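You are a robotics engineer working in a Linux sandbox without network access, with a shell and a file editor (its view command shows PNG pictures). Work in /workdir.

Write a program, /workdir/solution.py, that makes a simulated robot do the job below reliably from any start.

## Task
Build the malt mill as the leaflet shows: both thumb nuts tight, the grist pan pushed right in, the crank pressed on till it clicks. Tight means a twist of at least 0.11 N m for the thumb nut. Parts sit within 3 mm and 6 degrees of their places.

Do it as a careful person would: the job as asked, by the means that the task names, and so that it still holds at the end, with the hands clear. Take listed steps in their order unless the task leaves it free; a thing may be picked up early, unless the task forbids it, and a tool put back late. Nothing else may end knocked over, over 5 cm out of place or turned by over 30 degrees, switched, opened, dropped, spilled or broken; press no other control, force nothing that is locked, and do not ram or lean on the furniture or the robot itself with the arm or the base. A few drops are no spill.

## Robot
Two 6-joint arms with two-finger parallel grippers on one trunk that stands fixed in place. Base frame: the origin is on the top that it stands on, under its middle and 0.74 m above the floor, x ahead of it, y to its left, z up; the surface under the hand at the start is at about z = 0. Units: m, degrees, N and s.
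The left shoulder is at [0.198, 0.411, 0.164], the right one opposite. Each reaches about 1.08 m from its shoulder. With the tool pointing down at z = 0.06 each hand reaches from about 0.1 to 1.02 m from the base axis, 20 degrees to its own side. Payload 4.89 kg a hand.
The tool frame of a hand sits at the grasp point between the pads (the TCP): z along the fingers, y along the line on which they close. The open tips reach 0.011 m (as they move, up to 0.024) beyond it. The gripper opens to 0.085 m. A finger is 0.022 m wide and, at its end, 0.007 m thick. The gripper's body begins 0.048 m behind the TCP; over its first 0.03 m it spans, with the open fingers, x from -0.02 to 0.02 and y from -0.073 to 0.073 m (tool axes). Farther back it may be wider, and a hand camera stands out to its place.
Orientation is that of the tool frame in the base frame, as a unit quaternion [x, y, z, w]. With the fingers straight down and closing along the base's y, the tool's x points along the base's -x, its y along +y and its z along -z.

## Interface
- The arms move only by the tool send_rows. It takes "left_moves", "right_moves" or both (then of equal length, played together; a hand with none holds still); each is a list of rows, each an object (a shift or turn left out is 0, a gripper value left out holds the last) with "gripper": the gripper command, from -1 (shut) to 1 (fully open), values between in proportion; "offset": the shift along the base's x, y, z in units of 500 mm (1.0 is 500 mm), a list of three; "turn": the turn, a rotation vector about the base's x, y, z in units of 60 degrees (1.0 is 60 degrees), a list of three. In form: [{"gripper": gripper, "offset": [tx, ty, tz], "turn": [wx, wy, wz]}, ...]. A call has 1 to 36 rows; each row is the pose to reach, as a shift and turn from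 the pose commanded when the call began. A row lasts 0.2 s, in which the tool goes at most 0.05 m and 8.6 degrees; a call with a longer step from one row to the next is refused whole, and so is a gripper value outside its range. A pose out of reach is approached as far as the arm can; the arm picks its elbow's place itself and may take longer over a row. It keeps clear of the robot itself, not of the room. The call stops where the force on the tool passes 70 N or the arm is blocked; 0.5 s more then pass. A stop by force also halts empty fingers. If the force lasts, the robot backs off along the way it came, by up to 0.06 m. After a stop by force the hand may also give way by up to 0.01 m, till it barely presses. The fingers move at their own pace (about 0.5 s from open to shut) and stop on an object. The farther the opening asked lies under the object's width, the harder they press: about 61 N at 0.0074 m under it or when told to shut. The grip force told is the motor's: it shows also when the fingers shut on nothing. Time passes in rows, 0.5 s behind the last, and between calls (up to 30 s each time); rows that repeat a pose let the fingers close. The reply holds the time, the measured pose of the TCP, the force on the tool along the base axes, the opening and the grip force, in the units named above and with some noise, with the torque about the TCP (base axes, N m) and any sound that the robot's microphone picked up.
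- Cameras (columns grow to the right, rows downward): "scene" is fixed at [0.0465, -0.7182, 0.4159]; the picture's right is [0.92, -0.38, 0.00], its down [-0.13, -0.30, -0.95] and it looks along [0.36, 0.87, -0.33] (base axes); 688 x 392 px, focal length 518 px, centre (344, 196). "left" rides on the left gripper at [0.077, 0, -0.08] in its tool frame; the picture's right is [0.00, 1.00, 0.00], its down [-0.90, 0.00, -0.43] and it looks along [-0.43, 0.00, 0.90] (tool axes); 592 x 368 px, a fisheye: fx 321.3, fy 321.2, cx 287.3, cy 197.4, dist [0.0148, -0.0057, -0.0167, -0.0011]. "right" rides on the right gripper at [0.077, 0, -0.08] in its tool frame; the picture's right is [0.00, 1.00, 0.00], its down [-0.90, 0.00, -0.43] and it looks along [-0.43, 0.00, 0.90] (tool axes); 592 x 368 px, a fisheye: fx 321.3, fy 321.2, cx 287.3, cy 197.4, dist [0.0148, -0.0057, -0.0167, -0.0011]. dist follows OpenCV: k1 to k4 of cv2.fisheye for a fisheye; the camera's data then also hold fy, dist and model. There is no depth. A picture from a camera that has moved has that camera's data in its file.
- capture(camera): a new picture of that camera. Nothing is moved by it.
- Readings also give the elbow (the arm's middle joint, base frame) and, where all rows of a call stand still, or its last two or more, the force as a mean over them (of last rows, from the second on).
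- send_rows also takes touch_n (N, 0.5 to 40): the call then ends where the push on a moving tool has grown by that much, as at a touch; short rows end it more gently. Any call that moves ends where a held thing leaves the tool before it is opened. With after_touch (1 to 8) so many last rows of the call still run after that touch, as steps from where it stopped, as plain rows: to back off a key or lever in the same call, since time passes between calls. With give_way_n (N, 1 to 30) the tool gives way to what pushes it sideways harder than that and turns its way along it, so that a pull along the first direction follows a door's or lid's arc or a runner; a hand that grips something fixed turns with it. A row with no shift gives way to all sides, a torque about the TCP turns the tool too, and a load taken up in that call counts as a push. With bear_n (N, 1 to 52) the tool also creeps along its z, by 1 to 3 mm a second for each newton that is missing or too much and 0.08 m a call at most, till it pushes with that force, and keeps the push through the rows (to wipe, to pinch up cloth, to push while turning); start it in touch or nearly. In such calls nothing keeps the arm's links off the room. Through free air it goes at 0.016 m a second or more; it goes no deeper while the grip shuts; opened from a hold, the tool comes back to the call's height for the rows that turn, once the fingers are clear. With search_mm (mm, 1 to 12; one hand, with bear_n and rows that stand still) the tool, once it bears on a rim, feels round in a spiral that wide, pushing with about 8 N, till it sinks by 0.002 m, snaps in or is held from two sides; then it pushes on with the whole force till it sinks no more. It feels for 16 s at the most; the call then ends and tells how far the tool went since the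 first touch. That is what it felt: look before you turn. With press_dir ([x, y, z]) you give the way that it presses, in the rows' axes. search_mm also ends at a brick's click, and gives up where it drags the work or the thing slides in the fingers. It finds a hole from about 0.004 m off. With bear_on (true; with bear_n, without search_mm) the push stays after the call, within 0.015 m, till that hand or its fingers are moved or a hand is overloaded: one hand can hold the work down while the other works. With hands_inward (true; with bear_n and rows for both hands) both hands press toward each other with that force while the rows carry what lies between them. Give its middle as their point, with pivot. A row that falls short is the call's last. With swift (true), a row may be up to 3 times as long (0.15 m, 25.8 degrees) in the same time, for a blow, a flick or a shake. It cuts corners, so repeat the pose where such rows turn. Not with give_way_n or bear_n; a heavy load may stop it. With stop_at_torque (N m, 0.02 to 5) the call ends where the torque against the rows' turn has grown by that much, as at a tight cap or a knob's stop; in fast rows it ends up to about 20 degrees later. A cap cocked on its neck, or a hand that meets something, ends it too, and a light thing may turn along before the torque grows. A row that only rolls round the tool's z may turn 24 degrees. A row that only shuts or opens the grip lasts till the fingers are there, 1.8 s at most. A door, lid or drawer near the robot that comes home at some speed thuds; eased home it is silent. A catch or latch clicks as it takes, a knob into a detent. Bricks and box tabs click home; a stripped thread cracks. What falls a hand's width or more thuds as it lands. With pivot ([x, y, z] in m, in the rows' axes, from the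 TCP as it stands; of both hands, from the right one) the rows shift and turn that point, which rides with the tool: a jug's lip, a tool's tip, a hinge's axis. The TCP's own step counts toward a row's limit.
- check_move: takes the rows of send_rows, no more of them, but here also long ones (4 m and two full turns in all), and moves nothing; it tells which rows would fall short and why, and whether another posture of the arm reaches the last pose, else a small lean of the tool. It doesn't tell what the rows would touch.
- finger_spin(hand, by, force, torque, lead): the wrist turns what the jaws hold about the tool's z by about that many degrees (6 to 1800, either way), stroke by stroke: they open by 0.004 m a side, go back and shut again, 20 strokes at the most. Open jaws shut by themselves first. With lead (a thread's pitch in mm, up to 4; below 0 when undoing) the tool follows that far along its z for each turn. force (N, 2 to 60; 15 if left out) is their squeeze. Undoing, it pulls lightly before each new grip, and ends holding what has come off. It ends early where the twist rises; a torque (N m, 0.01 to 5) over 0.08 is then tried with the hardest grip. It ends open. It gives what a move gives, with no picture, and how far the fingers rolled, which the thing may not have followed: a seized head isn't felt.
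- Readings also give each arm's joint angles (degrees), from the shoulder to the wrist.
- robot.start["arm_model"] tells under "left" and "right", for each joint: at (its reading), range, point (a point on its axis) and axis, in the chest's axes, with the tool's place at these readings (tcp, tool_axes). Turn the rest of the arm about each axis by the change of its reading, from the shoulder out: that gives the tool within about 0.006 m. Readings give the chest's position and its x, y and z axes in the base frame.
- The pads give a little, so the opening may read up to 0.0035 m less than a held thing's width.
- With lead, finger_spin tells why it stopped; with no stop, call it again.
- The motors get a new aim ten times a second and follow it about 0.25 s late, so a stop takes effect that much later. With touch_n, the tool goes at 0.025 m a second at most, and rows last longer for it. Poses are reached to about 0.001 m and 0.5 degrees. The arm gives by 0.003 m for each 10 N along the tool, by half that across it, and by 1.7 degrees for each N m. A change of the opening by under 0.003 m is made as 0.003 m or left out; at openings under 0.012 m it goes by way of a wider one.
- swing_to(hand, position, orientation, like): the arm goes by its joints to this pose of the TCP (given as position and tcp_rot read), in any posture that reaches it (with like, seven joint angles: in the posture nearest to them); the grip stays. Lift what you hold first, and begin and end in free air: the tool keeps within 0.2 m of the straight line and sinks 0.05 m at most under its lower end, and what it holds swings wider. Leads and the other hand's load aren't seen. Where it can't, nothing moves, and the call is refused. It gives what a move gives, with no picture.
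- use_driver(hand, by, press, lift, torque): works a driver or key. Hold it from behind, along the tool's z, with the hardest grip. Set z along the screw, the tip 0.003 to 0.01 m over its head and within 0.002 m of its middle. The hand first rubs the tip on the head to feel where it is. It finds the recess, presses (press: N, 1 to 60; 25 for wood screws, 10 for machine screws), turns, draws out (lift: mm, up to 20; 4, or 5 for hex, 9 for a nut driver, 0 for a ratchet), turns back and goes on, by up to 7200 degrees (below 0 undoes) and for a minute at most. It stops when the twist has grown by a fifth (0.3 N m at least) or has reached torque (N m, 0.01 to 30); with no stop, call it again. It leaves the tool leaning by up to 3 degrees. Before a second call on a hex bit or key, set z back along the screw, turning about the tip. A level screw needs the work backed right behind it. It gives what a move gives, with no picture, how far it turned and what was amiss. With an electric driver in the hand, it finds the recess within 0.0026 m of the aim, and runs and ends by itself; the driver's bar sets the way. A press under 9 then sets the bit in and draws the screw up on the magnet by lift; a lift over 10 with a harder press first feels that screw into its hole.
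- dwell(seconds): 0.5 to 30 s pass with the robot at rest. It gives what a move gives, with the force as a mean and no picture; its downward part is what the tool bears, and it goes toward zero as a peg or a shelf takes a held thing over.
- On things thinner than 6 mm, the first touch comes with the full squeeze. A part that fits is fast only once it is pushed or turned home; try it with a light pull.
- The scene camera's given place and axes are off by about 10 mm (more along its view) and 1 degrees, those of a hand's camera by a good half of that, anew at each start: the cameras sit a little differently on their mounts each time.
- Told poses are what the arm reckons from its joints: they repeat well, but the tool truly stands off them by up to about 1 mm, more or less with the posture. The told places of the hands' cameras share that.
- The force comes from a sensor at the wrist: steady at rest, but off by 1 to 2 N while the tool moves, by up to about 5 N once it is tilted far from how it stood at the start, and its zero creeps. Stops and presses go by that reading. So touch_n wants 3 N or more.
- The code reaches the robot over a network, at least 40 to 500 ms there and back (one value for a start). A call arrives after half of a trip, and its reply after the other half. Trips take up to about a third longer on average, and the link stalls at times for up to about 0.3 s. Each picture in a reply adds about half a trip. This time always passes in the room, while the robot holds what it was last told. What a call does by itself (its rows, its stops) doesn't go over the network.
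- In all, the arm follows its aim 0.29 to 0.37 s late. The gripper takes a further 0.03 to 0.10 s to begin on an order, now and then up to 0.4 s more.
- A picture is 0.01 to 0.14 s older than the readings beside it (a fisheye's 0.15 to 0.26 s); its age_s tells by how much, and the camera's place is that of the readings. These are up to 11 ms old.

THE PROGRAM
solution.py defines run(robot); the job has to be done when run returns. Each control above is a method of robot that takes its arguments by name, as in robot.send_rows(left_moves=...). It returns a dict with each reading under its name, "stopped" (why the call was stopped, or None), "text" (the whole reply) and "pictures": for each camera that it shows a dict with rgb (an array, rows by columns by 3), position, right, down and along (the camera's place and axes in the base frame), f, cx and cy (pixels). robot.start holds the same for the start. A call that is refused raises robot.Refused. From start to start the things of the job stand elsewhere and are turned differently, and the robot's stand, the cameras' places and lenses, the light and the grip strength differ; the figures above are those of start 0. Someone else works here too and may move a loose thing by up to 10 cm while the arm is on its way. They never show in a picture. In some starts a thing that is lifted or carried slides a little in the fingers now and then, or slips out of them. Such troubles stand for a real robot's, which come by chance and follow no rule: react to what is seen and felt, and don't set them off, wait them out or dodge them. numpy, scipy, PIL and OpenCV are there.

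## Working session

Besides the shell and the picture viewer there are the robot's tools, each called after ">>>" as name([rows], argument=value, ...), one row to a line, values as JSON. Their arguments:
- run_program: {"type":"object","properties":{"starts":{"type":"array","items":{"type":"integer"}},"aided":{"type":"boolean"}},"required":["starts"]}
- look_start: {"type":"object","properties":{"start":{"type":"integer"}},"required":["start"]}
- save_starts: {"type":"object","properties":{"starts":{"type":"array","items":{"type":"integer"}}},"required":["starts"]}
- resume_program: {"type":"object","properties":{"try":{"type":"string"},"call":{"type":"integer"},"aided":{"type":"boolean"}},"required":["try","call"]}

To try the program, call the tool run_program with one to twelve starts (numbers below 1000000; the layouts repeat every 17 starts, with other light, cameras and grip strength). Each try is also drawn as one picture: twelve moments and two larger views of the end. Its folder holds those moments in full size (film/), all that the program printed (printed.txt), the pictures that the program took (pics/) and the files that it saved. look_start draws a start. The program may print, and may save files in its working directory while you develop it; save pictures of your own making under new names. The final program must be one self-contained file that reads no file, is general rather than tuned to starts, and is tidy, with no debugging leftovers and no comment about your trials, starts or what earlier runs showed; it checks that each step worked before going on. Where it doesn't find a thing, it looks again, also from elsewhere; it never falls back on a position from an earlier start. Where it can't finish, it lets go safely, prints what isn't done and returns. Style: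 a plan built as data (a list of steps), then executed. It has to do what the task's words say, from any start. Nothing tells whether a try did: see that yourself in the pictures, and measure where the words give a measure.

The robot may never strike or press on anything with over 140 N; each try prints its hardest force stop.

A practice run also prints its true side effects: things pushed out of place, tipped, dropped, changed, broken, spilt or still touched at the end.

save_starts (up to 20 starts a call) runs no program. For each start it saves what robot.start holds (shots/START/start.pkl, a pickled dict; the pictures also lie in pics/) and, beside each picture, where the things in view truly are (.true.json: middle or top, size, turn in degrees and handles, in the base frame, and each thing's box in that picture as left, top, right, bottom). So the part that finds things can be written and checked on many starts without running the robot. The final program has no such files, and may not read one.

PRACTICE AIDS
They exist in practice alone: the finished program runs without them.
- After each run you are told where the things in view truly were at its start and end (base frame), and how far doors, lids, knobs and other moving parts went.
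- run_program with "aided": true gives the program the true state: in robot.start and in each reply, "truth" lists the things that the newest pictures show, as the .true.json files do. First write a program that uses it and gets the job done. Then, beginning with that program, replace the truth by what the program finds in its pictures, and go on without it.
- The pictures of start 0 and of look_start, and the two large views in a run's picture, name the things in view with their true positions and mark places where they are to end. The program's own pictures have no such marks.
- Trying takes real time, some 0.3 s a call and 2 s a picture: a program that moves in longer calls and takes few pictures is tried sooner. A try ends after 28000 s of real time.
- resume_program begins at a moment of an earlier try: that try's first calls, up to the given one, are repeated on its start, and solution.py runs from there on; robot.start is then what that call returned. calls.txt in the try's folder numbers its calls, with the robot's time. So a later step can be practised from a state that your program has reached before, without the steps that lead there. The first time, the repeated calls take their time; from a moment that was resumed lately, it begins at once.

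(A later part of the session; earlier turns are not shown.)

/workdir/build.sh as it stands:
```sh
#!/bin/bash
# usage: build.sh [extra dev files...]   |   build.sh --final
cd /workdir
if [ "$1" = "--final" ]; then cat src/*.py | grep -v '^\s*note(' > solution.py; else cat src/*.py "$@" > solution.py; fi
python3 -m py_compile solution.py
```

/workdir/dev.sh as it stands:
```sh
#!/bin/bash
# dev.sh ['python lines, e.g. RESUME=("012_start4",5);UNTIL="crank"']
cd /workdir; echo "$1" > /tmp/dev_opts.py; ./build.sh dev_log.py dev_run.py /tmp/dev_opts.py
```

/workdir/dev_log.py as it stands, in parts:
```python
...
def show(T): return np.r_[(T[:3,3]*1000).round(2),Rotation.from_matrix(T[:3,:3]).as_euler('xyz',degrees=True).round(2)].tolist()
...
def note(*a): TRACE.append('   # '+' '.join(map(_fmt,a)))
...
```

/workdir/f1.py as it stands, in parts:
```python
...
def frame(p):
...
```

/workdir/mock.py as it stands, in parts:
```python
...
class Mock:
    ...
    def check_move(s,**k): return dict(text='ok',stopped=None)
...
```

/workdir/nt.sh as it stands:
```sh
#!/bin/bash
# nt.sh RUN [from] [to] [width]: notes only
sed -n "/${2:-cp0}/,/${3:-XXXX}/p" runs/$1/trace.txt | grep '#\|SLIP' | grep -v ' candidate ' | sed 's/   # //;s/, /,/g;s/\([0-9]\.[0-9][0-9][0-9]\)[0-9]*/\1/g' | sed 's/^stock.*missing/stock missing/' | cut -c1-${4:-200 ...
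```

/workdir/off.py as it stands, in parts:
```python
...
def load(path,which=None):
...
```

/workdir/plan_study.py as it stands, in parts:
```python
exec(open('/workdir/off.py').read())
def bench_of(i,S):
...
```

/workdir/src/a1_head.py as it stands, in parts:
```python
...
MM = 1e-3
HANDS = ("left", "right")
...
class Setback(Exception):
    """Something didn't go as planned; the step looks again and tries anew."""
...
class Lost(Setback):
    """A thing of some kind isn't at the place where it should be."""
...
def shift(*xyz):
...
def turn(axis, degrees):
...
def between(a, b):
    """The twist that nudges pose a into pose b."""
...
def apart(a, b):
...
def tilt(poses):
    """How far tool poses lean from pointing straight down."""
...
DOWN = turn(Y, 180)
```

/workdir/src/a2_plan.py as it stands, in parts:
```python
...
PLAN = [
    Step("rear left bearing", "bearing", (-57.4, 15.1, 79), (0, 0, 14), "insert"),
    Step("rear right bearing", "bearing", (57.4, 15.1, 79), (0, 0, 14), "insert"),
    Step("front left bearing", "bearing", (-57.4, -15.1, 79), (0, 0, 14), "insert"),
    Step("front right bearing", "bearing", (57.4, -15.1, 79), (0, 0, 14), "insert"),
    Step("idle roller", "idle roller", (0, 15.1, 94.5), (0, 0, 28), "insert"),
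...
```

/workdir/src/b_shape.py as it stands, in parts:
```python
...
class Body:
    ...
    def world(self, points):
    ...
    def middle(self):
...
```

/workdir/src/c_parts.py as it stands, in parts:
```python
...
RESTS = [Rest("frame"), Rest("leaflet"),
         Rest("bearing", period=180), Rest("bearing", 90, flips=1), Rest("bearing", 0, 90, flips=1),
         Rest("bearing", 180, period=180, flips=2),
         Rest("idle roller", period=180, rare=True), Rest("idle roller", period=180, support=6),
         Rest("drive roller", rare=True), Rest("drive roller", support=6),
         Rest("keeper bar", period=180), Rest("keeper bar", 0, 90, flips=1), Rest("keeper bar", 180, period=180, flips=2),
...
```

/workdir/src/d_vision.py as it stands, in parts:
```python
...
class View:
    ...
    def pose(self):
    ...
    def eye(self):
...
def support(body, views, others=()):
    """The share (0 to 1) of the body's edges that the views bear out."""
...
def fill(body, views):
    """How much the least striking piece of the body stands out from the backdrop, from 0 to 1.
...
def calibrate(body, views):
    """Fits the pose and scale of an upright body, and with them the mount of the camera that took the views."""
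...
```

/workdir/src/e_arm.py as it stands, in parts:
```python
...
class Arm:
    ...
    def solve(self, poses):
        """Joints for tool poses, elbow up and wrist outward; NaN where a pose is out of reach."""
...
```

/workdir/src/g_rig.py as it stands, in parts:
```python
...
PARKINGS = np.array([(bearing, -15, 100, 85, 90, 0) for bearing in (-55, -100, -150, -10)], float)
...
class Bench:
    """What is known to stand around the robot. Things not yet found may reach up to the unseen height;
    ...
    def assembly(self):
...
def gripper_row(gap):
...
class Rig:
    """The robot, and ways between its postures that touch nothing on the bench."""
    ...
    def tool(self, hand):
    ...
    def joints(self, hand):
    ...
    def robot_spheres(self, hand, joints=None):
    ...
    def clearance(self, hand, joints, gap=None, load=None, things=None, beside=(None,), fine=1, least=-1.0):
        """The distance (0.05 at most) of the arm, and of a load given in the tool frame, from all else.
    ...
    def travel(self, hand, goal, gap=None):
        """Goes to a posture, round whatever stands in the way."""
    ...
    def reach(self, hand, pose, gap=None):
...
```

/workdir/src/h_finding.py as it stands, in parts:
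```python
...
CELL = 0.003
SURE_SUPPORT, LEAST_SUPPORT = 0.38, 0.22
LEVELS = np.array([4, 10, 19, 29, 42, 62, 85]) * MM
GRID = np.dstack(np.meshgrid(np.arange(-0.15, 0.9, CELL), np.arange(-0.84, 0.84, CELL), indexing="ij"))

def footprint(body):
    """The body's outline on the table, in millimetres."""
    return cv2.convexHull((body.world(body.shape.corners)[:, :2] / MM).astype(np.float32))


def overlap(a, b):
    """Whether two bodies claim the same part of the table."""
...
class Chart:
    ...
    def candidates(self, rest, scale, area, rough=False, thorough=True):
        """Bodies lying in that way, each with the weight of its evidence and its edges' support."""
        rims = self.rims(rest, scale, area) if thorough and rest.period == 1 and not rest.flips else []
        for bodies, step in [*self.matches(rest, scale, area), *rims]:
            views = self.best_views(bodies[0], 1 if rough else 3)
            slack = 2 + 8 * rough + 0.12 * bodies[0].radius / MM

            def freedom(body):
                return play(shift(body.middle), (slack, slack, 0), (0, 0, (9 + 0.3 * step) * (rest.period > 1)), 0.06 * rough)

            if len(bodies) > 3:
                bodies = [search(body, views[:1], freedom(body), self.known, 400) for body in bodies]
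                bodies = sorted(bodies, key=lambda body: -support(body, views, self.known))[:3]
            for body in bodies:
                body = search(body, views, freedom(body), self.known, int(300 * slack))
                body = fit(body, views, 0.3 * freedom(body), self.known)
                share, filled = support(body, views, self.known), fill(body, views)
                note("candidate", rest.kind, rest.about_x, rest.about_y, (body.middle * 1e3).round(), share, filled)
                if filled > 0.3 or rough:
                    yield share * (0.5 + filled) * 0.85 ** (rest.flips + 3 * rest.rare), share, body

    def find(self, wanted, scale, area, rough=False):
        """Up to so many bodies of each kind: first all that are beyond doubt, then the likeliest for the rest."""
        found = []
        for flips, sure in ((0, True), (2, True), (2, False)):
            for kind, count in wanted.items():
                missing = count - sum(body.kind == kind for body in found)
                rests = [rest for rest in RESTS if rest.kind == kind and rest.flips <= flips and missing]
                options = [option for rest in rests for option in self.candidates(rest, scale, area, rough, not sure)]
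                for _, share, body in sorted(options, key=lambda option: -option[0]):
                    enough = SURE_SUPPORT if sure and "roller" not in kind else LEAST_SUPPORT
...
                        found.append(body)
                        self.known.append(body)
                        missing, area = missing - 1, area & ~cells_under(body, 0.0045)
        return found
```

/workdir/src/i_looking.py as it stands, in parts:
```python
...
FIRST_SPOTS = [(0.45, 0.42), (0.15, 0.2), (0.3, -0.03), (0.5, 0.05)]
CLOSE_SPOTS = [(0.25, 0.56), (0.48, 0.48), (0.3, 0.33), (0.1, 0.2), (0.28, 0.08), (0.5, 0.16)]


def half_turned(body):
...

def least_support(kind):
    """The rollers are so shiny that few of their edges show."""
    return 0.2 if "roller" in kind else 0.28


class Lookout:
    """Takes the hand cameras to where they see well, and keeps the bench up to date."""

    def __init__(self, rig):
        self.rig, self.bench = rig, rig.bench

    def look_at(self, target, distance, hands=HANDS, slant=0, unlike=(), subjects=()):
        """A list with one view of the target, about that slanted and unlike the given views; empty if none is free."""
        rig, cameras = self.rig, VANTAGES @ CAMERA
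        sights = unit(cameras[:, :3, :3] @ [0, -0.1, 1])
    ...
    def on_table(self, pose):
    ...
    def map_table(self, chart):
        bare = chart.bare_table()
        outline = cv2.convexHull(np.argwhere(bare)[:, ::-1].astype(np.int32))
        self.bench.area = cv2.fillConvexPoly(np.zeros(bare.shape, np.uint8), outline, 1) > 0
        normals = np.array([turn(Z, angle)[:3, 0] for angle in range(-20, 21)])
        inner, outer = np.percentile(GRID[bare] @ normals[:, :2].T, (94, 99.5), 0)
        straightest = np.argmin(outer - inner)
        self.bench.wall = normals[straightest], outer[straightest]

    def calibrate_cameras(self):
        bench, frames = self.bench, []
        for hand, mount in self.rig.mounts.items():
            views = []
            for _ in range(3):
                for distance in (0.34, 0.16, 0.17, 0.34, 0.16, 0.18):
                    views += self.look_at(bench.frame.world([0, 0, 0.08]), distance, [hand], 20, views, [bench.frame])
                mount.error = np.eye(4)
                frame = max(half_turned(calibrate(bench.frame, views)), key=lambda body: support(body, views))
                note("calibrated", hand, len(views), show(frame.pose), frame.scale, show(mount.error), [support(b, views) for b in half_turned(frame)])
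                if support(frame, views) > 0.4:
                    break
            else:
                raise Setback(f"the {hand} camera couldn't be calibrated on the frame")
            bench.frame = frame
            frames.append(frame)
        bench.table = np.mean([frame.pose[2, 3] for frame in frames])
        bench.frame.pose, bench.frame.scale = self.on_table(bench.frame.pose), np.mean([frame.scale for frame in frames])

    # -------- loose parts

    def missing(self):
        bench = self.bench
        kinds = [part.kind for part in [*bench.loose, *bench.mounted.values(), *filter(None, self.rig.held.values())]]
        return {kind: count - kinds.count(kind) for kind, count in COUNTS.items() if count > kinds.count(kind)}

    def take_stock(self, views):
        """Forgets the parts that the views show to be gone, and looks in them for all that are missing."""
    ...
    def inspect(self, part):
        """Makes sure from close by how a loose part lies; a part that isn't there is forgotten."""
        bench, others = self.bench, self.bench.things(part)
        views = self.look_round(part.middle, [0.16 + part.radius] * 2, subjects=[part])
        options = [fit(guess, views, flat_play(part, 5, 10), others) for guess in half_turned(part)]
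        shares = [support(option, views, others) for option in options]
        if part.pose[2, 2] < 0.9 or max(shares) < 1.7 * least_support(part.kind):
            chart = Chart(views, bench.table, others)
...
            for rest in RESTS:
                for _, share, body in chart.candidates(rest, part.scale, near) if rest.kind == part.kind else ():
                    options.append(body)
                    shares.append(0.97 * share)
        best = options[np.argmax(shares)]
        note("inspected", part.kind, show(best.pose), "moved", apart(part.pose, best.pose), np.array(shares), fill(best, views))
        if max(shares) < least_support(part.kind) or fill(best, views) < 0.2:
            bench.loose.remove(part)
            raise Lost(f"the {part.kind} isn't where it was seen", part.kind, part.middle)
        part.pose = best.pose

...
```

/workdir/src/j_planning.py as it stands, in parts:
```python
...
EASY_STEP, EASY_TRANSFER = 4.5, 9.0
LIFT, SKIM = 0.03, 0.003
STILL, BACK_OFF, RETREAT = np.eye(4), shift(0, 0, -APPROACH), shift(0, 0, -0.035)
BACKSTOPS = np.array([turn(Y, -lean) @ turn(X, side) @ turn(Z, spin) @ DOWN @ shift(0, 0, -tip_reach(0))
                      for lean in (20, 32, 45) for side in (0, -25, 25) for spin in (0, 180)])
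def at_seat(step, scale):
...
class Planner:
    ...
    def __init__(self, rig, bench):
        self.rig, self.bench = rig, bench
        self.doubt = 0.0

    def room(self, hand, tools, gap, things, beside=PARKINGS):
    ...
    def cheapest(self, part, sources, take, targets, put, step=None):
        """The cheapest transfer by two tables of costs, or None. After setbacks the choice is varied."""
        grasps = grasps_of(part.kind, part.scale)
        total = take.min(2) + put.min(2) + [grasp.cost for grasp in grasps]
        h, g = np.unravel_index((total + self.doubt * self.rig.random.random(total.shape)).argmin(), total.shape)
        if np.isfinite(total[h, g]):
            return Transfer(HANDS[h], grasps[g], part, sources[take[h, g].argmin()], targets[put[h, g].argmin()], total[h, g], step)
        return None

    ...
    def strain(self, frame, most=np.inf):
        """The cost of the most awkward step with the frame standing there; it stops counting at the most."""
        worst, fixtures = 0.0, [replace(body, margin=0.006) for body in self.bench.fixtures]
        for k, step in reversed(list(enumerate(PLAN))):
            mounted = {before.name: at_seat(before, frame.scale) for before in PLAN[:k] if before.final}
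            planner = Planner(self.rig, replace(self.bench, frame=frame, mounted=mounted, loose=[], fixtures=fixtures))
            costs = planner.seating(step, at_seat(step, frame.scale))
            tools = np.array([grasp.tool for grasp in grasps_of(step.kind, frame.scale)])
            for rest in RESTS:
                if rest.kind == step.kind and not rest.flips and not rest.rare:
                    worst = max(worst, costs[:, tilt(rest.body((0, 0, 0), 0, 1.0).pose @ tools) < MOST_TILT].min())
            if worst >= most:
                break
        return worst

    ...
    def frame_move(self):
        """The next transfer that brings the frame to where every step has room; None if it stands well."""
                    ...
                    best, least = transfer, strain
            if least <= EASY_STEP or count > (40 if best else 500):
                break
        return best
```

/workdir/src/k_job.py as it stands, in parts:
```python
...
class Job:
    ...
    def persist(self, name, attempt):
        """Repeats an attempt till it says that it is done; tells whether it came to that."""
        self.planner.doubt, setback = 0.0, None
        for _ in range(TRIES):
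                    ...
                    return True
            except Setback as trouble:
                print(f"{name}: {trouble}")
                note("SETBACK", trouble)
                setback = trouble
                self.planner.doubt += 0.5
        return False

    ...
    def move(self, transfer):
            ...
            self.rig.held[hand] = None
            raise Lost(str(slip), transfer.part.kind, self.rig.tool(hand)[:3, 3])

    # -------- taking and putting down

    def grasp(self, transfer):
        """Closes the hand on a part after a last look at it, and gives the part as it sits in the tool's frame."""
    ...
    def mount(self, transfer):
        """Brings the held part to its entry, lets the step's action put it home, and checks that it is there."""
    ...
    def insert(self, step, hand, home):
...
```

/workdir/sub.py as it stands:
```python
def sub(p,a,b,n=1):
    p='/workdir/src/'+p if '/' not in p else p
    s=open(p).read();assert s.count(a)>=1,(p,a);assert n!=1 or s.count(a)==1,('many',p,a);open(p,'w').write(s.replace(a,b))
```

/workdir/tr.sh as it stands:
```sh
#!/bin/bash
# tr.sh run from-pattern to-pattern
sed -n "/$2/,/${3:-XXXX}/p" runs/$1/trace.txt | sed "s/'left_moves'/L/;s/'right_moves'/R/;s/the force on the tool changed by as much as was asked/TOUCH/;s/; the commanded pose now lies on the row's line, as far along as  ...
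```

```bash
cd /workdir
python3 - <<'E'
import sys;sys.path.insert(0,'/workdir')
from sub import sub
s=open('src/i_looking.py').read()
old=s[s.index('    def calibrate_cameras'):s.index('    # -------- loose parts')]
new='''    def calibrate_cameras(self):
        """Calibrates each hand's camera on the frame, with more views till both agree on where it stands."""
        bench, views = self.bench, {hand: [] for hand in HANDS}
        for _ in range(3):
            frames = []
            for hand, own in views.items():
                for distance, slant in CALIBRATION_VIEWS:
                    own += self.look_at(bench.frame.world([0, 0, 0.08]), distance, [hand], slant, own, [bench.frame])
                self.rig.mounts[hand].error = np.eye(4)
                frames.append(max(half_turned(calibrate(bench.frame, own)), key=lambda body: support(body, own)))
                note("calibrated", hand, [tilt(view.tool).round() for view in own], show(frames[-1].pose), frames[-1].scale, show(own[0].mount.error), [support(b, own) for b in half_turned(frames[-1])])
            both = sum(views.values(), [])
            bench.frame = max(frames, key=lambda body: support(body, both))
            if apart(frames[0].pose, frames[1].pose)[0] < 2.5 * MM and min(map(support, frames, views.values())) > 0.33:
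                bench.table = np.mean([frame.pose[2, 3] for frame in frames])
                bench.frame.pose, bench.frame.scale = self.on_table(bench.frame.pose), np.mean([frame.scale for frame in frames])
                return
        raise Setback("the cameras couldn't be calibrated on the frame")

'''
open('src/i_looking.py','w').write(s.replace(old,new))
sub('i_looking.py','''(0.28, 0.08), (0.5, 0.16)]
''','''(0.28, 0.08), (0.5, 0.16)]
CALIBRATION_VIEWS = [(0.34, 0), (0.17, 55), (0.16, 0), (0.3, 42), (0.17, 55), (0.16, 42), (0.17, 0)]
''')
sub('i_looking.py','''def least_support(kind):
    """The rollers are so shiny that few of their edges show."""
    return 0.2 if "roller" in kind else 0.28


''','')
sub('h_finding.py','''SURE_SUPPORT, LEAST_SUPPORT = 0.38, 0.22
''','')
sub('h_finding.py','''def footprint(body):''','''def least_support(kind):
    """The rollers are so shiny that few of their edges show."""
    return 0.15 if "roller" in kind else 0.25


def evidence(body, views, others):
    return support(body, views, others) * (0.5 + fill(body, views)) / 1.5


def within(area, point):
    return area[tuple(np.clip(((point[:2] - GRID[0, 0]) / CELL).round().astype(int), 0, np.array(area.shape) - 1))]


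def footprint(body):''')
s=open('src/h_finding.py').read()
old=s[s.index('                share, filled = support'):s.index('                        found.append(body)')]
new='''                share = evidence(body, views, self.known)
                note("candidate", rest.kind, rest.about_x, rest.about_y, (body.middle * 1e3).round(), share, fill(body, views))
                if rough or fill(body, views) > 0.3 and within(area, body.middle):
                    yield share, body

    def find(self, wanted, scale, area, rough=False):
        """Up to so many bodies of each kind: first all that are beyond doubt, then the likeliest for the rest."""
        found = []
        for flips, sure in ((0, True), (2, True), (2, False)):
            for kind, count in wanted.items():
                missing = count - sum(body.kind == kind for body in found)
                rests = [rest for rest in RESTS if rest.kind == kind and rest.flips <= flips and missing]
                options = [(share * 0.85 ** (rest.flips + 3 * rest.rare), share, body)
                           for rest in rests for share, body in self.candidates(rest, scale, area, rough, not sure)]
                for _, share, body in sorted(options, key=lambda option: -option[0]):
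                    enough = least_support(kind) * (1.45 if sure else 0.88)
                    if missing and share > enough and not any(overlap(body, other) for other in self.known):
'''
open('src/h_finding.py','w').write(s.replace(old,new).replace("each with the weight of its evidence and its edges' support","each with its evidence"))
sub('i_looking.py','''        self.bench.area = cv2.fillConvexPoly(np.zeros(bare.shape, np.uint8), outline, 1) > 0
''','''        self.bench.area = cv2.erode(cv2.fillConvexPoly(np.zeros(bare.shape, np.uint8), outline, 1), np.ones((9, 9))) > 0
''')
sub('i_looking.py','''        shares = [support(option, views, others) for option in options]
        if part.pose[2, 2] < 0.9 or max(shares) < 1.7 * least_support(part.kind):''','''        shares = [evidence(option, views, others) for option in options]
        if part.pose[2, 2] < 0.9 or max(shares) < 0.4:''')
sub('i_looking.py','''            near = np.linalg.norm(GRID - part.middle[:2], axis=2) < part.radius + 0.015
''','''            near = bench.area & (np.linalg.norm(GRID - part.middle[:2], axis=2) < part.radius + 0.015)
''')
sub('i_looking.py','''for _, share, body in chart.candidates''','''for share, body in chart.candidates''')
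# planner: failed transfers
sub('j_planning.py','''        self.doubt = 0.0
''','''        self.failed = []
''')
sub('j_planning.py','''or None. After setbacks the choice is varied."""''','''or None. Hands and grasps that have failed cost more."""''')
sub('j_planning.py','''        h, g = np.unravel_index((total + self.doubt * self.rig.random.random(total.shape)).argmin(), total.shape)
''','''        for failure in self.failed:
            if failure.part.kind == part.kind and failure.step is step:
                total[HANDS.index(failure.hand)] += [0.8 + 0.8 * (grasp is failure.grasp) for grasp in grasps]
        h, g = np.unravel_index(total.argmin(), total.shape)
''')
sub('j_planning.py','''        for k, step in reversed(list(enumerate(PLAN))):
            mounted =''','''        built = replace(self.bench, frame=frame, mounted={step.name: at_seat(step, frame.scale) for step in PLAN})
        if min(self.rig.clearance(hand, SWING, things=built.assembly(), beside=PARKINGS).min() for hand in HANDS) < 0.025:
            worst = 3 * EASY_STEP
        for k, step in reversed(list(enumerate(PLAN))):
            if worst >= most:
                break
            mounted =''')
sub('j_planning.py','''            if worst >= most:
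                break
        return worst''','''        return worst''')
sub('j_planning.py','''"""The cost of the most awkward step with the frame standing there; it stops counting at the most."""''','''"""The cost of the most awkward step with the frame standing there; it stops counting at the most.
        It is high where the mill would keep a shoulder from swinging round."""''')
sub('j_planning.py','''STILL, BACK_OFF''','''SWING = np.linspace(PARKINGS[2], [20, *PARKINGS[2, 1:]], 35)
STILL, BACK_OFF''',1) if False else None
s=open('src/j_planning.py').read()
s=s.replace('\nSTILL, BACK_OFF, RETREAT =','\nSWING = np.array([(bearing, *PARKINGS[0, 1:]) for bearing in range(-150, 21, 5)])\nSTILL, BACK_OFF, RETREAT =')
open('src/j_planning.py','w').write(s)
sub('k_job.py','''        self.planner.doubt, setback = 0.0, None''','''        self.planner.failed, setback = [], None''')
sub('k_job.py','''                self.planner.doubt += 0.5
''','')
sub('k_job.py','''            raise Lost(str(slip), transfer.part.kind, self.rig.tool(hand)[:3, 3])
''','''            raise Lost(str(slip), transfer.part.kind, self.rig.tool(hand)[:3, 3])
        except Setback:
            self.planner.failed.append(transfer)
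            raise
''')
sub('k_job.py','''            except Setback as trouble:
                raise Lost(str(trouble), "frame", frame.middle)''','''            except Setback as trouble:
                self.planner.failed.append(transfer)
                raise Lost(str(trouble), "frame", frame.middle)''')
E
./dev.sh '' && (python3 plan_study.py 7 3 9 > /tmp/o1.txt 2>&1 &); python3 plan_study.py 6 10 15; sleep 20; cat /tmp/o1.txt
```

```text
6: strain inf MOVE [0. 0.] 15 c0.5 -> 2.6 [17s] l0.9 r1.4 l2.2 l4.4 l1.2 l3.0 r0.8 r1.3 r0.8 l0.8 r3.9 r0.5 r1.2 r4.6 [41s]
10: strain inf MOVE [-0.  0.] 15 c0.5 -> 2.5 [18s] r0.7 r0.8 l1.7 r1.8 l1.1 l2.9 l0.8 l2.7 r0.8 r0.8 r3.8 r0.5 l2.6 r4.0 [44s]
15: strain inf MOVE [0. 0.] 15 c0.5 -> 2.6 [19s] r0.7 l0.9 l0.9 r1.1 l1.2 l2.9 r0.9 r1.6 l0.8 l0.8 r4.5 l0.5 l1.6 r4.4 [47s]
7: strain inf MOVE [ 25. -25.] 15 c0.5 -> 13.5 [32s] l0.9 r0.8 l1.1 r1.1 l1.2 r3.2 l0.9 r0.8 l1.4 l1.5 r4.3 r0.5 l1.4 l4.3 [53s]
3: strain inf MOVE [ 25. -50.] 15 c0.5 -> 2.5 [20s] r0.7 r0.8 l0.9 r1.0 l1.1 r2.9 r0.8 r1.2 l0.8 (thumb nut aside r3.5) r0.8 r3.8 r0.5 r1.0 r4.3 [49s]
9: strain inf MOVE [0. 0.] -15 c0.5 -> 2.6 [17s] l0.8 r0.8 l1.1 r4.0 l1.2 l3.0 r0.8 r0.8 l0.9 l2.0 (crank aside l8.4) r3.9 l0.5 r1.2 r4.2 [38s]
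```

```bash
cd /workdir && python3 - <<'E'
import sys;sys.path.insert(0,'/workdir')
from sub import sub
sub('j_planning.py','count > (40 if best else 500)','count > (40 if least < 2 * EASY_STEP else 500)')
E
./dev.sh '' && python3 plan_study.py 7
```

```text
7: strain inf (bearing aside) (bearing aside) MOVE [75.  0.] 0 c0.5 -> 2.7 [49s] r0.8 l0.8 r1.1 l8.1 l1.2 r3.1 r0.8 r0.8 l0.9 l1.3 r4.5 r0.5 l1.5 l4.7 [59s]
```

>>> run_program(starts=[0,3,4,7], aided=true)

```text
start 0: the program ran to its end; ended at 307 s after 108 calls; force stops 0; side effects: none; picture: runs/014_start0/film.png
truly, at the start (base frame, m): mill frame middle [0.294, 0.238, 0.064], turned -12.0 degrees; bronze bearing middle [0.131, 0.58, 0.016], turned -20.0 degrees; bronze bearing middle [0.224, 0.389, 0.016], turned -75.0 degrees; bronze bearing middle [0.17, 0.231, 0.016], turned -157.0 degrees; bronze bearing middle [0.272, 0.551, 0.016], turned -73.0 degrees; drive roller middle [0.416, -0.058, 0.02], turned 5.0 degrees; idle roller middle [0.483, -0.039, 0.02], turned -175.0 degrees; keeper bar middle [0.201, 0.601, 0.01], turned 77.0 degrees; keeper bar middle [0.365, 0.549, 0.01], turned -6.0 degrees; malt hopper middle [0.548, 0.293, 0.051], turned -86.0 degrees; grist pan middle [0.487, 0.56, 0.02], turned -107.0 degrees; thumb nut middle [0.326, 0.03, 0.008], turned 127.0 degrees; thumb nut middle [0.209, 0.02, 0.008], turned 148.0 degrees; mill crank middle [0.309, -0.173, 0.011], turned 21.0 degrees; roller cradle middle [0.449, -0.042, 0.005], turned -85.0 degrees; leaflet middle [0.652, -0.106, 0.125], turned -93.0 degrees
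truly, at the end (base frame, m): mill frame middle [0.294, 0.238, 0.064], turned -12.0 degrees; bronze bearing middle [0.131, 0.58, 0.016], turned -20.0 degrees; bronze bearing middle [0.224, 0.389, 0.016], turned -75.0 degrees; bronze bearing middle [0.17, 0.231, 0.016], turned -157.0 degrees; drive roller middle [0.416, -0.058, 0.02], turned 5.0 degrees; idle roller middle [0.483, -0.039, 0.02], turned -175.0 degrees; keeper bar middle [0.201, 0.601, 0.01], turned 77.0 degrees; keeper bar middle [0.365, 0.549, 0.01], turned -6.0 degrees; malt hopper middle [0.548, 0.293, 0.051], turned -86.0 degrees; grist pan middle [0.487, 0.56, 0.02], turned -107.0 degrees; thumb nut middle [0.326, 0.03, 0.008], turned 127.0 degrees; thumb nut middle [0.209, 0.02, 0.008], turned 148.0 degrees; mill crank middle [0.309, -0.173, 0.011], turned 21.0 degrees
rear left bearing: the left arm didn't get through: it fell short
rear left bearing: the left arm didn't get through: it fell short
rear left bearing: the left arm didn't get through: it fell short
rear left bearing: the left arm didn't get through: it fell short
rear left bearing: the left arm didn't get through: it fell short
rear left bearing: the left arm didn't get through: it fell short
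rear left bearing: the left arm didn't get through: it fell short
rear left bearing: the left arm didn't get through: it fell short
rear left bearing: the left arm didn't get through: it fell short
rear left bearing: the left arm didn't get through: it fell short
rear left bearing: the left arm didn't get through: it fell short
rear left bearing: the left arm didn't get through: it fell short
The left arm stays where it is: the left arm didn't get through: it fell short
Not done: rear left bearing, rear right bearing, front left bearing, front right bearing, idle roller, drive roller, left keeper bar, right keeper bar, left thumb nut, right thumb nut, crank, hopper, grist pan into the frame's mouth, grist pan right in
real 221

start 3: the program ran to its end; ended at 2081 s after 743 calls; force stops 1, the hardest at 70 N; side effects: none; picture: runs/014_start3/film.png
truly, at the start (base frame, m): mill frame middle [0.175, -0.01, 0.063], turned -81.0 degrees; bronze bearing middle [0.407, 0.102, 0.014], turned 31.0 degrees; bronze bearing middle [0.088, 0.186, 0.014], turned 67.0 degrees; bronze bearing middle [0.276, 0.126, 0.014], turned 4.0 degrees; bronze bearing middle [0.315, 0.378, 0.014], turned -136.0 degrees; drive roller middle [0.366, -0.1, 0.018], turned 0.0 degrees; idle roller middle [0.437, -0.087, 0.018], turned 180.0 degrees; keeper bar middle [0.45, 0.045, 0.007], turned 22.0 degrees; keeper bar middle [0.299, 0.266, 0.007], turned 150.0 degrees; malt hopper middle [0.428, 0.241, 0.049], turned 152.0 degrees; grist pan middle [0.405, 0.446, 0.018], turned 18.0 degrees; thumb nut middle [0.117, -0.177, 0.005], turned -147.0 degrees; thumb nut middle [0.227, -0.175, 0.005], turned 84.0 degrees; mill crank middle [0.262, -0.306, 0.008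], turned 40.0 degrees; leaflet middle [0.62, -0.323, 0.126], turned -92.0 degrees; roller cradle middle [0.402, -0.087, 0.002], turned -90.0 degrees
truly, at the end (base frame, m): mill frame middle [0.187, -0.059, 0.063], turned -68.0 degrees; bronze bearing middle [0.194, -0.119, 0.095], turned -68.0 degrees; bronze bearing middle [0.223, -0.108, 0.095], turned -68.0 degrees; bronze bearing middle [0.179, 0.002, 0.095], turned -68.0 degrees; bronze bearing middle [0.15, -0.009, 0.095], turned -68.0 degrees; drive roller middle [0.176, -0.076, 0.095], turned -158.0 degrees; idle roller middle [0.201, -0.053, 0.095], turned 22.0 degrees; keeper bar middle [0.165, -0.004, 0.112], turned -69.0 degrees; keeper bar middle [0.209, -0.114, 0.112], turned 112.0 degrees; malt hopper middle [0.186, -0.058, 0.135], turned 111.0 degrees; grist pan middle [0.116, -0.086, 0.036], turned -68.0 degrees; thumb nut middle [0.164, -0.004, 0.131], turned -171.0 degrees; thumb nut middle [0.209, -0.114, 0.131], turned 76.0 degrees; mill crank middle [0.216, -0.175, 0.061], turned -174.0 degrees
e, as far along as the tool got
making room round the frame: the left arm didn't get through: stopped in row 4 (left hand): the force on the tool changed by as much as was asked; the commanded pose now lies on the row's line, as far along as the tool got
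making room round the frame: the right arm didn't get through: stopped in row 4 (right hand): the force on the tool changed by as much as was asked; the commanded pose now lies on the row's line, as far along as the tool got
making room round the frame: the left arm didn't get through: stopped in row 4 (left hand): the force on the tool changed by as much as was asked; the commanded pose now lies on the row's line, as far along as the tool got
making room round the frame: the right arm didn't get through: stopped in row 6 (right hand): the force on the tool changed by as much as was asked; the commanded pose now lies on the row's line, as far along as the tool got
right keeper bar: the right arm didn't get through: it fell short
right keeper bar: the right arm didn't get through: it fell short
right keeper bar: the left arm didn't get through: stopped in row 2 (left hand): the force on the tool passed its limit at 70 N (the readings are from after the stop); the commanded pose is now the measured one
right keeper bar: the right arm didn't get through: stopped in row 3 (right hand): the force on the tool changed by as much as was asked; the commanded pose now lies on the row's line, as far along as the tool got
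right keeper bar: the keeper bar doesn't lie as it did
right keeper bar: the keeper bar isn't where it was seen
right keeper bar: a part slipped out of the fingers
solution.py:1933: UserWarning: Gimbal lock detected. Setting third angle to zero since it is not possible to uniquely determine all angles.
  self.lookout.inspect(parts[0])
right keeper bar: a part slipped out of the fingers
crank: a part slipped out of the fingers
hopper: a part slipped out of the fingers
grist pan right in: no grasp fits the pan
grist pan right in: no grasp fits the pan
grist pan right in: no grasp fits the pan
grist pan right in: no grasp fits the pan
grist pan right in: no grasp fits the pan
grist pan right in: no grasp fits the pan
grist pan right in: no grasp fits the pan
grist pan right in: no grasp fits the pan
grist pan right in: no grasp fits the pan
grist pan right in: no grasp fits the pan
grist pan right in: no grasp fits the pan
grist pan right in: no grasp fits the pan
Not done: grist pan right in
real 1683

start 4: the simulator could not run this start; take another

start 7: the program ran to its end; ended at 1348 s after 476 calls; force stops 0; side effects: none; picture: runs/014_start7/film.png
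truly, at the start (base frame, m): mill frame middle [0.093, -0.141, 0.055], turned 91.0 degrees; bronze bearing middle [0.237, -0.196, 0.009], turned 132.0 degrees; bronze bearing middle [0.38, -0.068, 0.009], turned -132.0 degrees; bronze bearing middle [0.173, 0.019, 0.009], turned 57.0 degrees; bronze bearing middle [0.227, -0.135, 0.009], turned 43.0 degrees; drive roller middle [0.318, -0.324, 0.012], turned 23.0 degrees; idle roller middle [0.374, -0.286, 0.012], turned -157.0 degrees; keeper bar middle [0.271, 0.247, 0.003], turned 130.0 degrees; keeper bar middle [0.33, -0.128, 0.003], turned -158.0 degrees; malt hopper middle [0.37, 0.045, 0.042], turned -74.0 degrees; grist pan middle [0.498, 0.224, 0.013], turned -43.0 degrees; thumb nut middle [0.153, -0.291, 0.001], turned -18.0 degrees; thumb nut middle [0.042, -0.288, 0.001], turned 32.0 degrees; mill crank middle [0.254, -0.529, 0.003], turned 21.0 degrees; leaflet middle [0.558, -0.365, 0.132], turned -84.0 degrees; roller cradle middle [0.343, -0.299, -0.002], turned -67.0 degrees
truly, at the end (base frame, m): mill frame middle [0.168, -0.142, 0.055], turned 90.0 degrees; drive roller middle [0.182, -0.129, 0.085], turned 180.0 degrees; idle roller middle [0.153, -0.142, 0.085], turned 180.0 degrees; keeper bar middle [0.167, -0.197, 0.1], turned 90.0 degrees; keeper bar middle [0.168, -0.086, 0.1], turned 90.0 degrees; malt hopper middle [0.37, 0.045, 0.042], turned -74.0 degrees; grist pan middle [0.498, 0.224, 0.013], turned -43.0 degrees; thumb nut middle [0.168, -0.197, 0.119], turned 140.0 degrees; thumb nut middle [0.042, -0.288, 0.001], turned 32.0 degrees; mill crank middle [0.254, -0.529, 0.003], turned 21.0 degrees
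left thumb nut: the left arm didn't get through: it fell short
left thumb nut: the left arm didn't get through: it fell short
right thumb nut: the left arm didn't get through: it fell short
right thumb nut: the left arm didn't get through: it fell short
right thumb nut: the left arm didn't get through: it fell short
right thumb nut: the left arm didn't get through: it fell short
right thumb nut: the left arm didn't get through: it fell short
right thumb nut: the left arm didn't get through: it fell short
right thumb nut: the left arm didn't get through: it fell short
right thumb nut: the left arm didn't get through: it fell short
right thumb nut: the left arm didn't get through: it fell short
right thumb nut: the left arm didn't get through: it fell short
right thumb nut: the left arm didn't get through: it fell short
right thumb nut: the left arm didn't get through: it fell short
Not done: right thumb nut, crank, hopper, grist pan into the frame's mouth, grist pan right in
real 988
```

```bash
cd /workdir; ./tr.sh 014_start0 'cp2 call' 'cp5 call' 420; ./nt.sh 014_start0 cp0 cp1 | grep calib;  ./nt.sh 014_start3 cp0 cp1 | grep calib;  ./nt.sh 014_start7 cp0 cp1 | grep calib
```

```text
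   # == rear left bearing cp2 call 89 real 191
90 t273.1  {L: 28} [458.0,354.0,366.5] F[-0.1,0.7,0.7] gap85.2 g0.0
91 t280.8  {R: 34} [287.2,519.7,100.2] F[0.9,-0.6,-1.1] gap85.2 g0.1
92 capture right [34]
93 t283.1  {L: 11} [429.6,581.1,366.6] F[1.2,0.1,-0.2] gap85.2 g0.1 {left hand out of reach,approached as far as the arm can: row 7 (row 7: the arm would meet the other arm; short by 0.006 m and 1.0 degrees)}
   # SETBACK the left arm didnt get through: it fell short
   # == rear left bearing cp3 call 93 real 211
94 t284.5  {L: 4,touch_n: 10} [429.8,580.2,376.8] F[-0.6,-0.3,-0.1] gap85.2 g0.0 {left hand out of reach,approached as far as the arm can: row 2 (row 2: the arm would meet the other arm; short by 0.01 m and 0.0 degrees)}
   # SETBACK the left arm didnt get through: it fell short
   # == rear left bearing cp4 call 94 real 211
95 t285.4  {L: 4,touch_n: 10} [429.6,580.3,377.8] F[-0.2,-0.4,-0.2] gap85.2 g0.0 {left hand out of reach,approached as far as the arm can: row 1 (row 1: the arm would meet the other arm; short by 0.009 m and 0.0 degrees)}
   # SETBACK the left arm didnt get through: it fell short
   # == rear left bearing cp5 call 95 real 211
calibrated left [20.0,28.0,20.0,20.0,28.0,28.0,20.0] [293.82,238.13,0.25,0.0,0.0,-12.1] 0.995 [1.54,-2.91,16.34,-0.33,-0.02,0.01] [0.531,0.498]
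calibrated right [20.0,28.0,20.0,28.0,28.0,28.0,20.0] [294.23,238.28,-0.69,0.0,0.0,-11.94] 1.001 [0.51,-4.04,8.04,-0.33,0.38,-0.17] [0.51,0.48]
calibrated left [20.0,20.0,20.0,20.0,28.0,28.0,20.0] [175.3,-10.11,-3.17,0.0,0.0,-81.26] 1.037 [-1.01,2.92,-15.32,-0.54,0.1,-0.57] [0.509,0.48]
calibrated right [20.0,28.0,20.0,20.0,28.0,28.0,20.0] [175.02,-9.83,-3.39,0.0,0.0,-81.14] 1.036 [-1.98,-0.93,-4.68,0.32,0.11,-0.49] [0.541,0.514]
calibrated left [20.0,28.0,20.0,28.0,28.0,28.0,20.0] [92.69,-141.05,-7.26,0.0,0.0,90.84] 0.969 [3.11,-2.39,10.47,0.53,0.69,0.39] [0.437,0.413]
calibrated right [20.0,28.0,20.0,28.0,28.0,28.0,20.0] [92.9,-141.09,-6.96,0.0,0.0,90.91] 0.968 [-2.33,0.79,-10.87,-0.44,0.4,0.64] [0.507,0.469]
```

```bash
cd /workdir && for r in 014_start3 014_start7; do grep -B2 'fell short' runs/$r/trace.txt | head -24 | sed "s/'left_moves'/L/;s/'right_moves'/R/" | cut -c1-420; done
```

```text
   # seen [-0.0,0.29,-0.0,0.0,0.0,0.15] 0.679 0.9909999966621399
371 t912.8  {R: 3} [299.3, 267.1, 82.5] F[-4.1, -6.6, 25.1] gap32.4 g2.3
   # SETBACK the right arm didn't get through: it fell short
   # == right keeper bar cp16 call 371 real 648
372 t914.5  {R: 4} [304.0, 276.2, 94.7] F[-0.8, -1.6, 0.7] gap32.0 g0.1
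   # SETBACK the right arm didn't get through: it fell short
346 t940.2  {L: 1} [152.7, -291.7, 37.8] F[-0.8, 0.4, -0.1] gap36.3 g0.0
347 t942.2  {L: 6} [152.5, -291.3, 87.5] F[-0.6, 0.7, -0.9] gap36.3 g0.1
   # SETBACK the left arm didn't get through: it fell short
--
356 t963.1  {L: 1} [152.4, -290.6, 37.4] F[-0.6, 0.6, -0.2] gap36.3 g0.1
357 t965.1  {L: 6} [152.4, -291.3, 87.6] F[-0.1, 0.2, -0.3] gap36.3 g0.1
   # SETBACK the left arm didn't get through: it fell short
--
393 t1167.1  {L: 1} [42.1, -287.3, 60.0] F[-0.6, 0.5, -0.1] gap36.1 g0.0
394 t1169.1  {L: 6} [42.0, -287.8, 110.4] F[-0.8, 0.4, -0.7] gap36.1 g0.0
   # SETBACK the left arm didn't get through: it fell short
--
   # transfer thumb nut left right thumb nut 2.098 tilt 0.0 0.0
399 t1182.5  {L: 15} [37.7, -282.1, 70.8] F[-0.7, 0.6, -0.3] gap36.1 g0.1 {'left hand out of reach, approached as far as the arm can': 'row 12 (row 12: the arm would meet the other arm; short by 0.001 m and 4.0 degrees)'}
   # SETBACK the left arm didn't get through: it fell short
--
408 t1197.7  {L: 1} [41.8, -288.1, 61.9] F[-0.7, 0.5, -0.1] gap36.1 g0.0
409 t1199.7  {L: 6} [41.8, -287.8, 112.0] F[-0.6, 0.6, -0.2] gap36.1 g0.0
   # SETBACK the left arm didn't get through: it fell short
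--
   # transfer thumb nut left right thumb nut 4.075 tilt 0.0 0.0
414 t1212.4  {L: 15} [37.4, -282.8, 73.8] F[-0.7, 0.9, 0.3] gap36.1 g0.1 {'left hand out of reach, approached as far as the arm can': 'row 12 (row 12: the arm would meet the other arm; short by 0.001 m and 4.0 degrees)'}
   # SETBACK the left arm didn't get through: it fell short
--
```

```bash
cd /workdir && grep -h 'would meet\|out of reach' runs/01[234]_start*/trace.txt | sed "s/.*{'\(left\|right\) hand/\1/" | sed 's/row [0-9]*//g;s/short by.*//' | sort | uniq -c; cat > /tmp/a.py <<'E'
import sys;sys.path.insert(0,'/workdir')
from off import *
def closest(rig,ql,qr):
    A=rig.robot_spheres('left',ql);B=rig.robot_spheres('right',qr)
    d=cdist(A[:,:3],B[:,:3])-A[:,3:]-B[:,3]
    i,j=np.unravel_index(d.argmin(),d.shape);return round(d.min()*1e3,1),i,j,A[i,3],B[j,3],len(A)
D,rig,V=load('014_start0',[34])
ql=rig.arms['left'].solve(shift(.4296,.5811,.3666)@turn(Z,30)@DOWN)[0]
print(rig.joints('left'),rig.joints('right'),closest(rig,rig.joints('left'),rig.joints('right')));
for b in (-10,-20,-30,-40,-45,-55): 
    q=PARKINGS[0].copy();q[0]=b;print(b,rig.arms['left'].tool(q)[0,:3,3].round(3),closest(rig,q,rig.joints('right')))
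D=pickle.load(open('runs/014_start7/log.pkl','rb'))
idx=[i for i,e in enumerate(D['log']) if 'thumb' in e['tag']]
for i in idx[:24]:
    s=D['log'][i]['state'];print(i,D['log'][i]['cam'],s['left_position'],s['right_joint angles'][0],end=' | ')
    rig.state.update(s);print(closest(rig,rig.joints('left'),rig.joints('right')))
E
python3 /tmp/a.py | sed 's/np.float64//g;s/np.int64//g'; ./tr.sh 014_start7 '^340 ' '^347 ' 250
```

```text
     11 left out of reach, approached as far as the arm can': " (: the arm would meet the robot's body; 
     19 left out of reach, approached as far as the arm can': ' (: the arm would meet the other arm; 
[ -9.9 -15.  100.   85.   90.    0.1] [ 66.5  67.1  27.8 113.1  82.3  67.8] ((46.3), (95), (30), (0.0038), (0.047), 134)
-10 [0.458 0.354 0.367] ((46.5), (95), (30), (0.0038), (0.047), 134)
-20 [0.463 0.424 0.367] ((65.9), (9), (35), (0.056), (0.047), 134)
-30 [0.457 0.494 0.367] ((42.1), (9), (35), (0.056), (0.047), 134)
-40 [0.438 0.562 0.367] ((18.6), (9), (35), (0.056), (0.047), 134)
-45 [0.424 0.594 0.367] ((7.4), (9), (35), (0.056), (0.047), 134)
-55 [0.388 0.655 0.367] ((-12.9), (9), (35), (0.056), (0.047), 134)
105 right [-0.2028, 0.7264, 0.3663] 9.2 | ((547.8), (3), (129), (0.066), (0.021), 134)
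106 right [-0.2028, 0.7264, 0.3663] 3.4 | ((551.4), (3), (6), (0.066), (0.068), 134)
107 left [0.1526, -0.2908, 0.0724] -150.0 | ((28.6), (122), (2), (0.009), (0.066), 134)
108 left [0.168, -0.3001, 0.084] -150.0 | ((29.2), (122), (3), (0.009), (0.066), 134)
109 left [0.1812, -0.2724, 0.0782] -150.0 | ((74.4), (129), (3), (0.021), (0.066), 134)
110 left [0.1518, -0.2911, 0.0723] -150.0 | ((27.9), (122), (3), (0.009), (0.066), 134)
111 left [0.1679, -0.3003, 0.0828] -150.0 | ((30.3), (122), (3), (0.009), (0.066), 134)
112 left [0.1803, -0.2727, 0.0787] -150.0 | ((73.6), (129), (3), (0.021), (0.066), 134)
113 left [0.1524, -0.291, 0.0758] -150.0 | ((35.5), (132), (3), (0.02), (0.066), 134)
114 left [0.1525, -0.2906, 0.0264] -150.0 | ((34.7), (133), (2), (0.02), (0.066), 134)
115 left [0.1672, -0.1964, 0.1837] -150.0 | ((113.7), (39), (19), (0.047), (0.066), 134)
116 left [0.1669, -0.1972, 0.1613] -150.0 | ((126.9), (39), (19), (0.047), (0.066), 134)
117 left [0.1678, -0.1985, 0.1782] -150.0 | ((107.3), (39), (19), (0.047), (0.066), 134)
118 left [0.0079, -0.2888, 0.0779] -150.0 | ((41.3), (71), (3), (0.009), (0.066), 134)
119 left [0.0395, -0.2533, 0.0783] -150.0 | ((67.4), (82), (3), (0.009), (0.066), 134)
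120 left [0.0415, -0.288, 0.0719] -150.0 | ((20.3), (111), (2), (0.009), (0.066), 134)
121 left [0.0743, -0.2891, 0.0786] -150.0 | ((38.0), (108), (2), (0.009), (0.066), 134)
122 left [0.0268, -0.2579, 0.0787] -150.0 | ((54.9), (128), (3), (0.021), (0.066), 134)
123 left [0.0714, -0.2723, 0.0782] -150.0 | ((43.4), (108), (2), (0.009), (0.066), 134)
124 left [0.0263, -0.2586, 0.0782] -150.0 | ((55.7), (128), (3), (0.021), (0.066), 134)
125 left [0.0408, -0.2871, 0.0765] -150.0 | ((19.5), (111), (3), (0.009), (0.066), 134)
126 left [0.0746, -0.2895, 0.0784] -150.0 | ((37.0), (108), (2), (0.009), (0.066), 134)
127 left [0.026, -0.2585, 0.0787] -150.0 | ((55.7), (128), (3), (0.021), (0.066), 134)
128 left [0.071, -0.2715, 0.0782] -150.0 | ((44.9), (108), (2), (0.009), (0.066), 134)
340 t922.9  {R: 13} [-202.3,-726.1,366.3] F[0.1,0.2,0.0] gap18.7 g0.1
341 t931.3  {L: 36} [481.8,-8.3,340.6] F[-0.5,0.2,-0.5] gap36.3 g0.1
342 t935.3  {L: 16} [152.6,-290.8,72.4] F[-0.4,0.7,-0.8] gap36.3 g0.1
343 capture left [107]
   # seen [-0.12,0.43,0.0,0.0,0.0,0.0] 0.514 0.9940000176429749
344 t937.1  {L: 3} [153.0,-291.0,57.4] F[-0.6,0.8,-0.5] gap36.3 g0.1
345 t939.2  {L: 8,touch_n: 7} [152.7,-291.7,37.7] F[-0.5,0.4,-0.3] gap36.3 g0.0 {left hand out of reach,approached as far as the arm can: "row 6 (row 6: the arm would meet the robots body; short by 0.007 m and 0.0 degrees)"}
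346 t940.2  {L: 1} [152.7,-291.7,37.8] F[-0.8,0.4,-0.1] gap36.3 g0.0
347 t942.2  {L: 6} [152.5,-291.3,87.5] F[-0.6,0.7,-0.9] gap36.3 g0.1
```

```bash
cd /workdir && cat > ex10.py <<'E'


def run(robot):
    import re
    bench=Bench(unseen=.1);rig=Rig(robot,bench);out=[]
    def probe(hand,poses,gap=None):
        tw=[between(rig.tool(hand),p) for p in poses]
        rows=[{"offset":(t[:3]/.5).tolist(),"turn":(np.degrees(t[3:])/60).tolist(),**gripper_row(gap)} for t in tw]
        try: r=robot.check_move(**{hand+'_moves':rows})
        except robot.Refused as e: return 'REFUSED '+str(e)
        return r['text'].replace('\n',' | ')
    t=time.time()
    rig.travel('right',PARKINGS[2]);rig.reach('left',shift(.2,-.2,.25)@DOWN,.036)
    for yaw in (0,90,-90):
        for gap in (None,0.0):
            out.append(f'L yaw{yaw} gap{gap} '+probe('left',[shift(.1527,-.2917,.2)@turn(Z,yaw)@DOWN,shift(.1527,-.2917,-.05)@turn(Z,yaw)@DOWN],gap))
    out.append('multi '+probe('left',[shift(.1527,-.2917,z)@DOWN for z in (.2,.06,.05,.04,.03,.02,.01,0,.1)]))
    out.append('free '+probe('left',[shift(.3,0,z)@DOWN for z in (.2,-.05)]))
    out.append('free '+probe('left',[shift(.3,0,z)@DOWN for z in (.2,.05)]))
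    out.append(str(time.time()-t))
    open('probe.txt','w').write('\n'.join(out))
E
./build.sh dev_log.py ex10.py
```

```text
(no output)
```

>>> run_program(starts=[0], aided=true)

```text
start 0: the program ran to its end; ended at 22 s after 13 calls; force stops 0; side effects: none; picture: runs/015_start0/film.png
truly, at the start (base frame, m): mill frame middle [0.294, 0.238, 0.064], turned -12.0 degrees; bronze bearing middle [0.131, 0.58, 0.016], turned -20.0 degrees; bronze bearing middle [0.224, 0.389, 0.016], turned -75.0 degrees; bronze bearing middle [0.17, 0.231, 0.016], turned -157.0 degrees; bronze bearing middle [0.272, 0.551, 0.016], turned -73.0 degrees; drive roller middle [0.416, -0.058, 0.02], turned 5.0 degrees; idle roller middle [0.483, -0.039, 0.02], turned -175.0 degrees; keeper bar middle [0.201, 0.601, 0.01], turned 77.0 degrees; keeper bar middle [0.365, 0.549, 0.01], turned -6.0 degrees; malt hopper middle [0.548, 0.293, 0.051], turned -86.0 degrees; grist pan middle [0.487, 0.56, 0.02], turned -107.0 degrees; thumb nut middle [0.326, 0.03, 0.008], turned 127.0 degrees; thumb nut middle [0.209, 0.02, 0.008], turned 148.0 degrees; mill crank middle [0.309, -0.173, 0.011], turned 21.0 degrees; roller cradle middle [0.449, -0.042, 0.005], turned -85.0 degrees; leaflet middle [0.652, -0.106, 0.125], turned -93.0 degrees
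truly, at the end (base frame, m): mill frame middle [0.294, 0.238, 0.064], turned -12.0 degrees; bronze bearing middle [0.131, 0.58, 0.016], turned -20.0 degrees; bronze bearing middle [0.224, 0.389, 0.016], turned -75.0 degrees; bronze bearing middle [0.17, 0.231, 0.016], turned -157.0 degrees; bronze bearing middle [0.272, 0.551, 0.016], turned -73.0 degrees; drive roller middle [0.416, -0.058, 0.02], turned 5.0 degrees; idle roller middle [0.483, -0.039, 0.02], turned -175.0 degrees; keeper bar middle [0.201, 0.601, 0.01], turned 77.0 degrees; keeper bar middle [0.365, 0.549, 0.01], turned -6.0 degrees; malt hopper middle [0.548, 0.293, 0.051], turned -86.0 degrees; grist pan middle [0.487, 0.56, 0.02], turned -107.0 degrees; thumb nut middle [0.209, 0.02, 0.008], turned 148.0 degrees; roller cradle middle [0.449, -0.042, 0.005], turned -85.0 degrees
```

```bash
cd /workdir && cat runs/015_start0/probe.txt | cut -c1-600
```

```text
L yaw0 gapNone every row is in reach
L yaw0 gap0.0 every row is in reach
L yaw90 gapNone left hand would fall short: row 2 (row 2: the arm would meet the robot's body; short by 0.043 m and 0.0 degrees; no clear posture reaches the last pose from here; it does with the tool turned by [-15.0, 0.0, 0.0] degrees about the base axes)
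L yaw90 gap0.0 left hand would fall short: row 2 (row 2: the arm would meet the robot's body; short by 0.043 m and 0.0 degrees; no clear posture reaches the last pose from here; it does with the tool turned by [-15.0, 0.0, 0.0] degrees about the base axes)
L yaw-90 gapNone every row is in reach
L yaw-90 gap0.0 every row is in reach
multi every row is in reach
free every row is in reach
free every row is in reach
10.375295400619507
```

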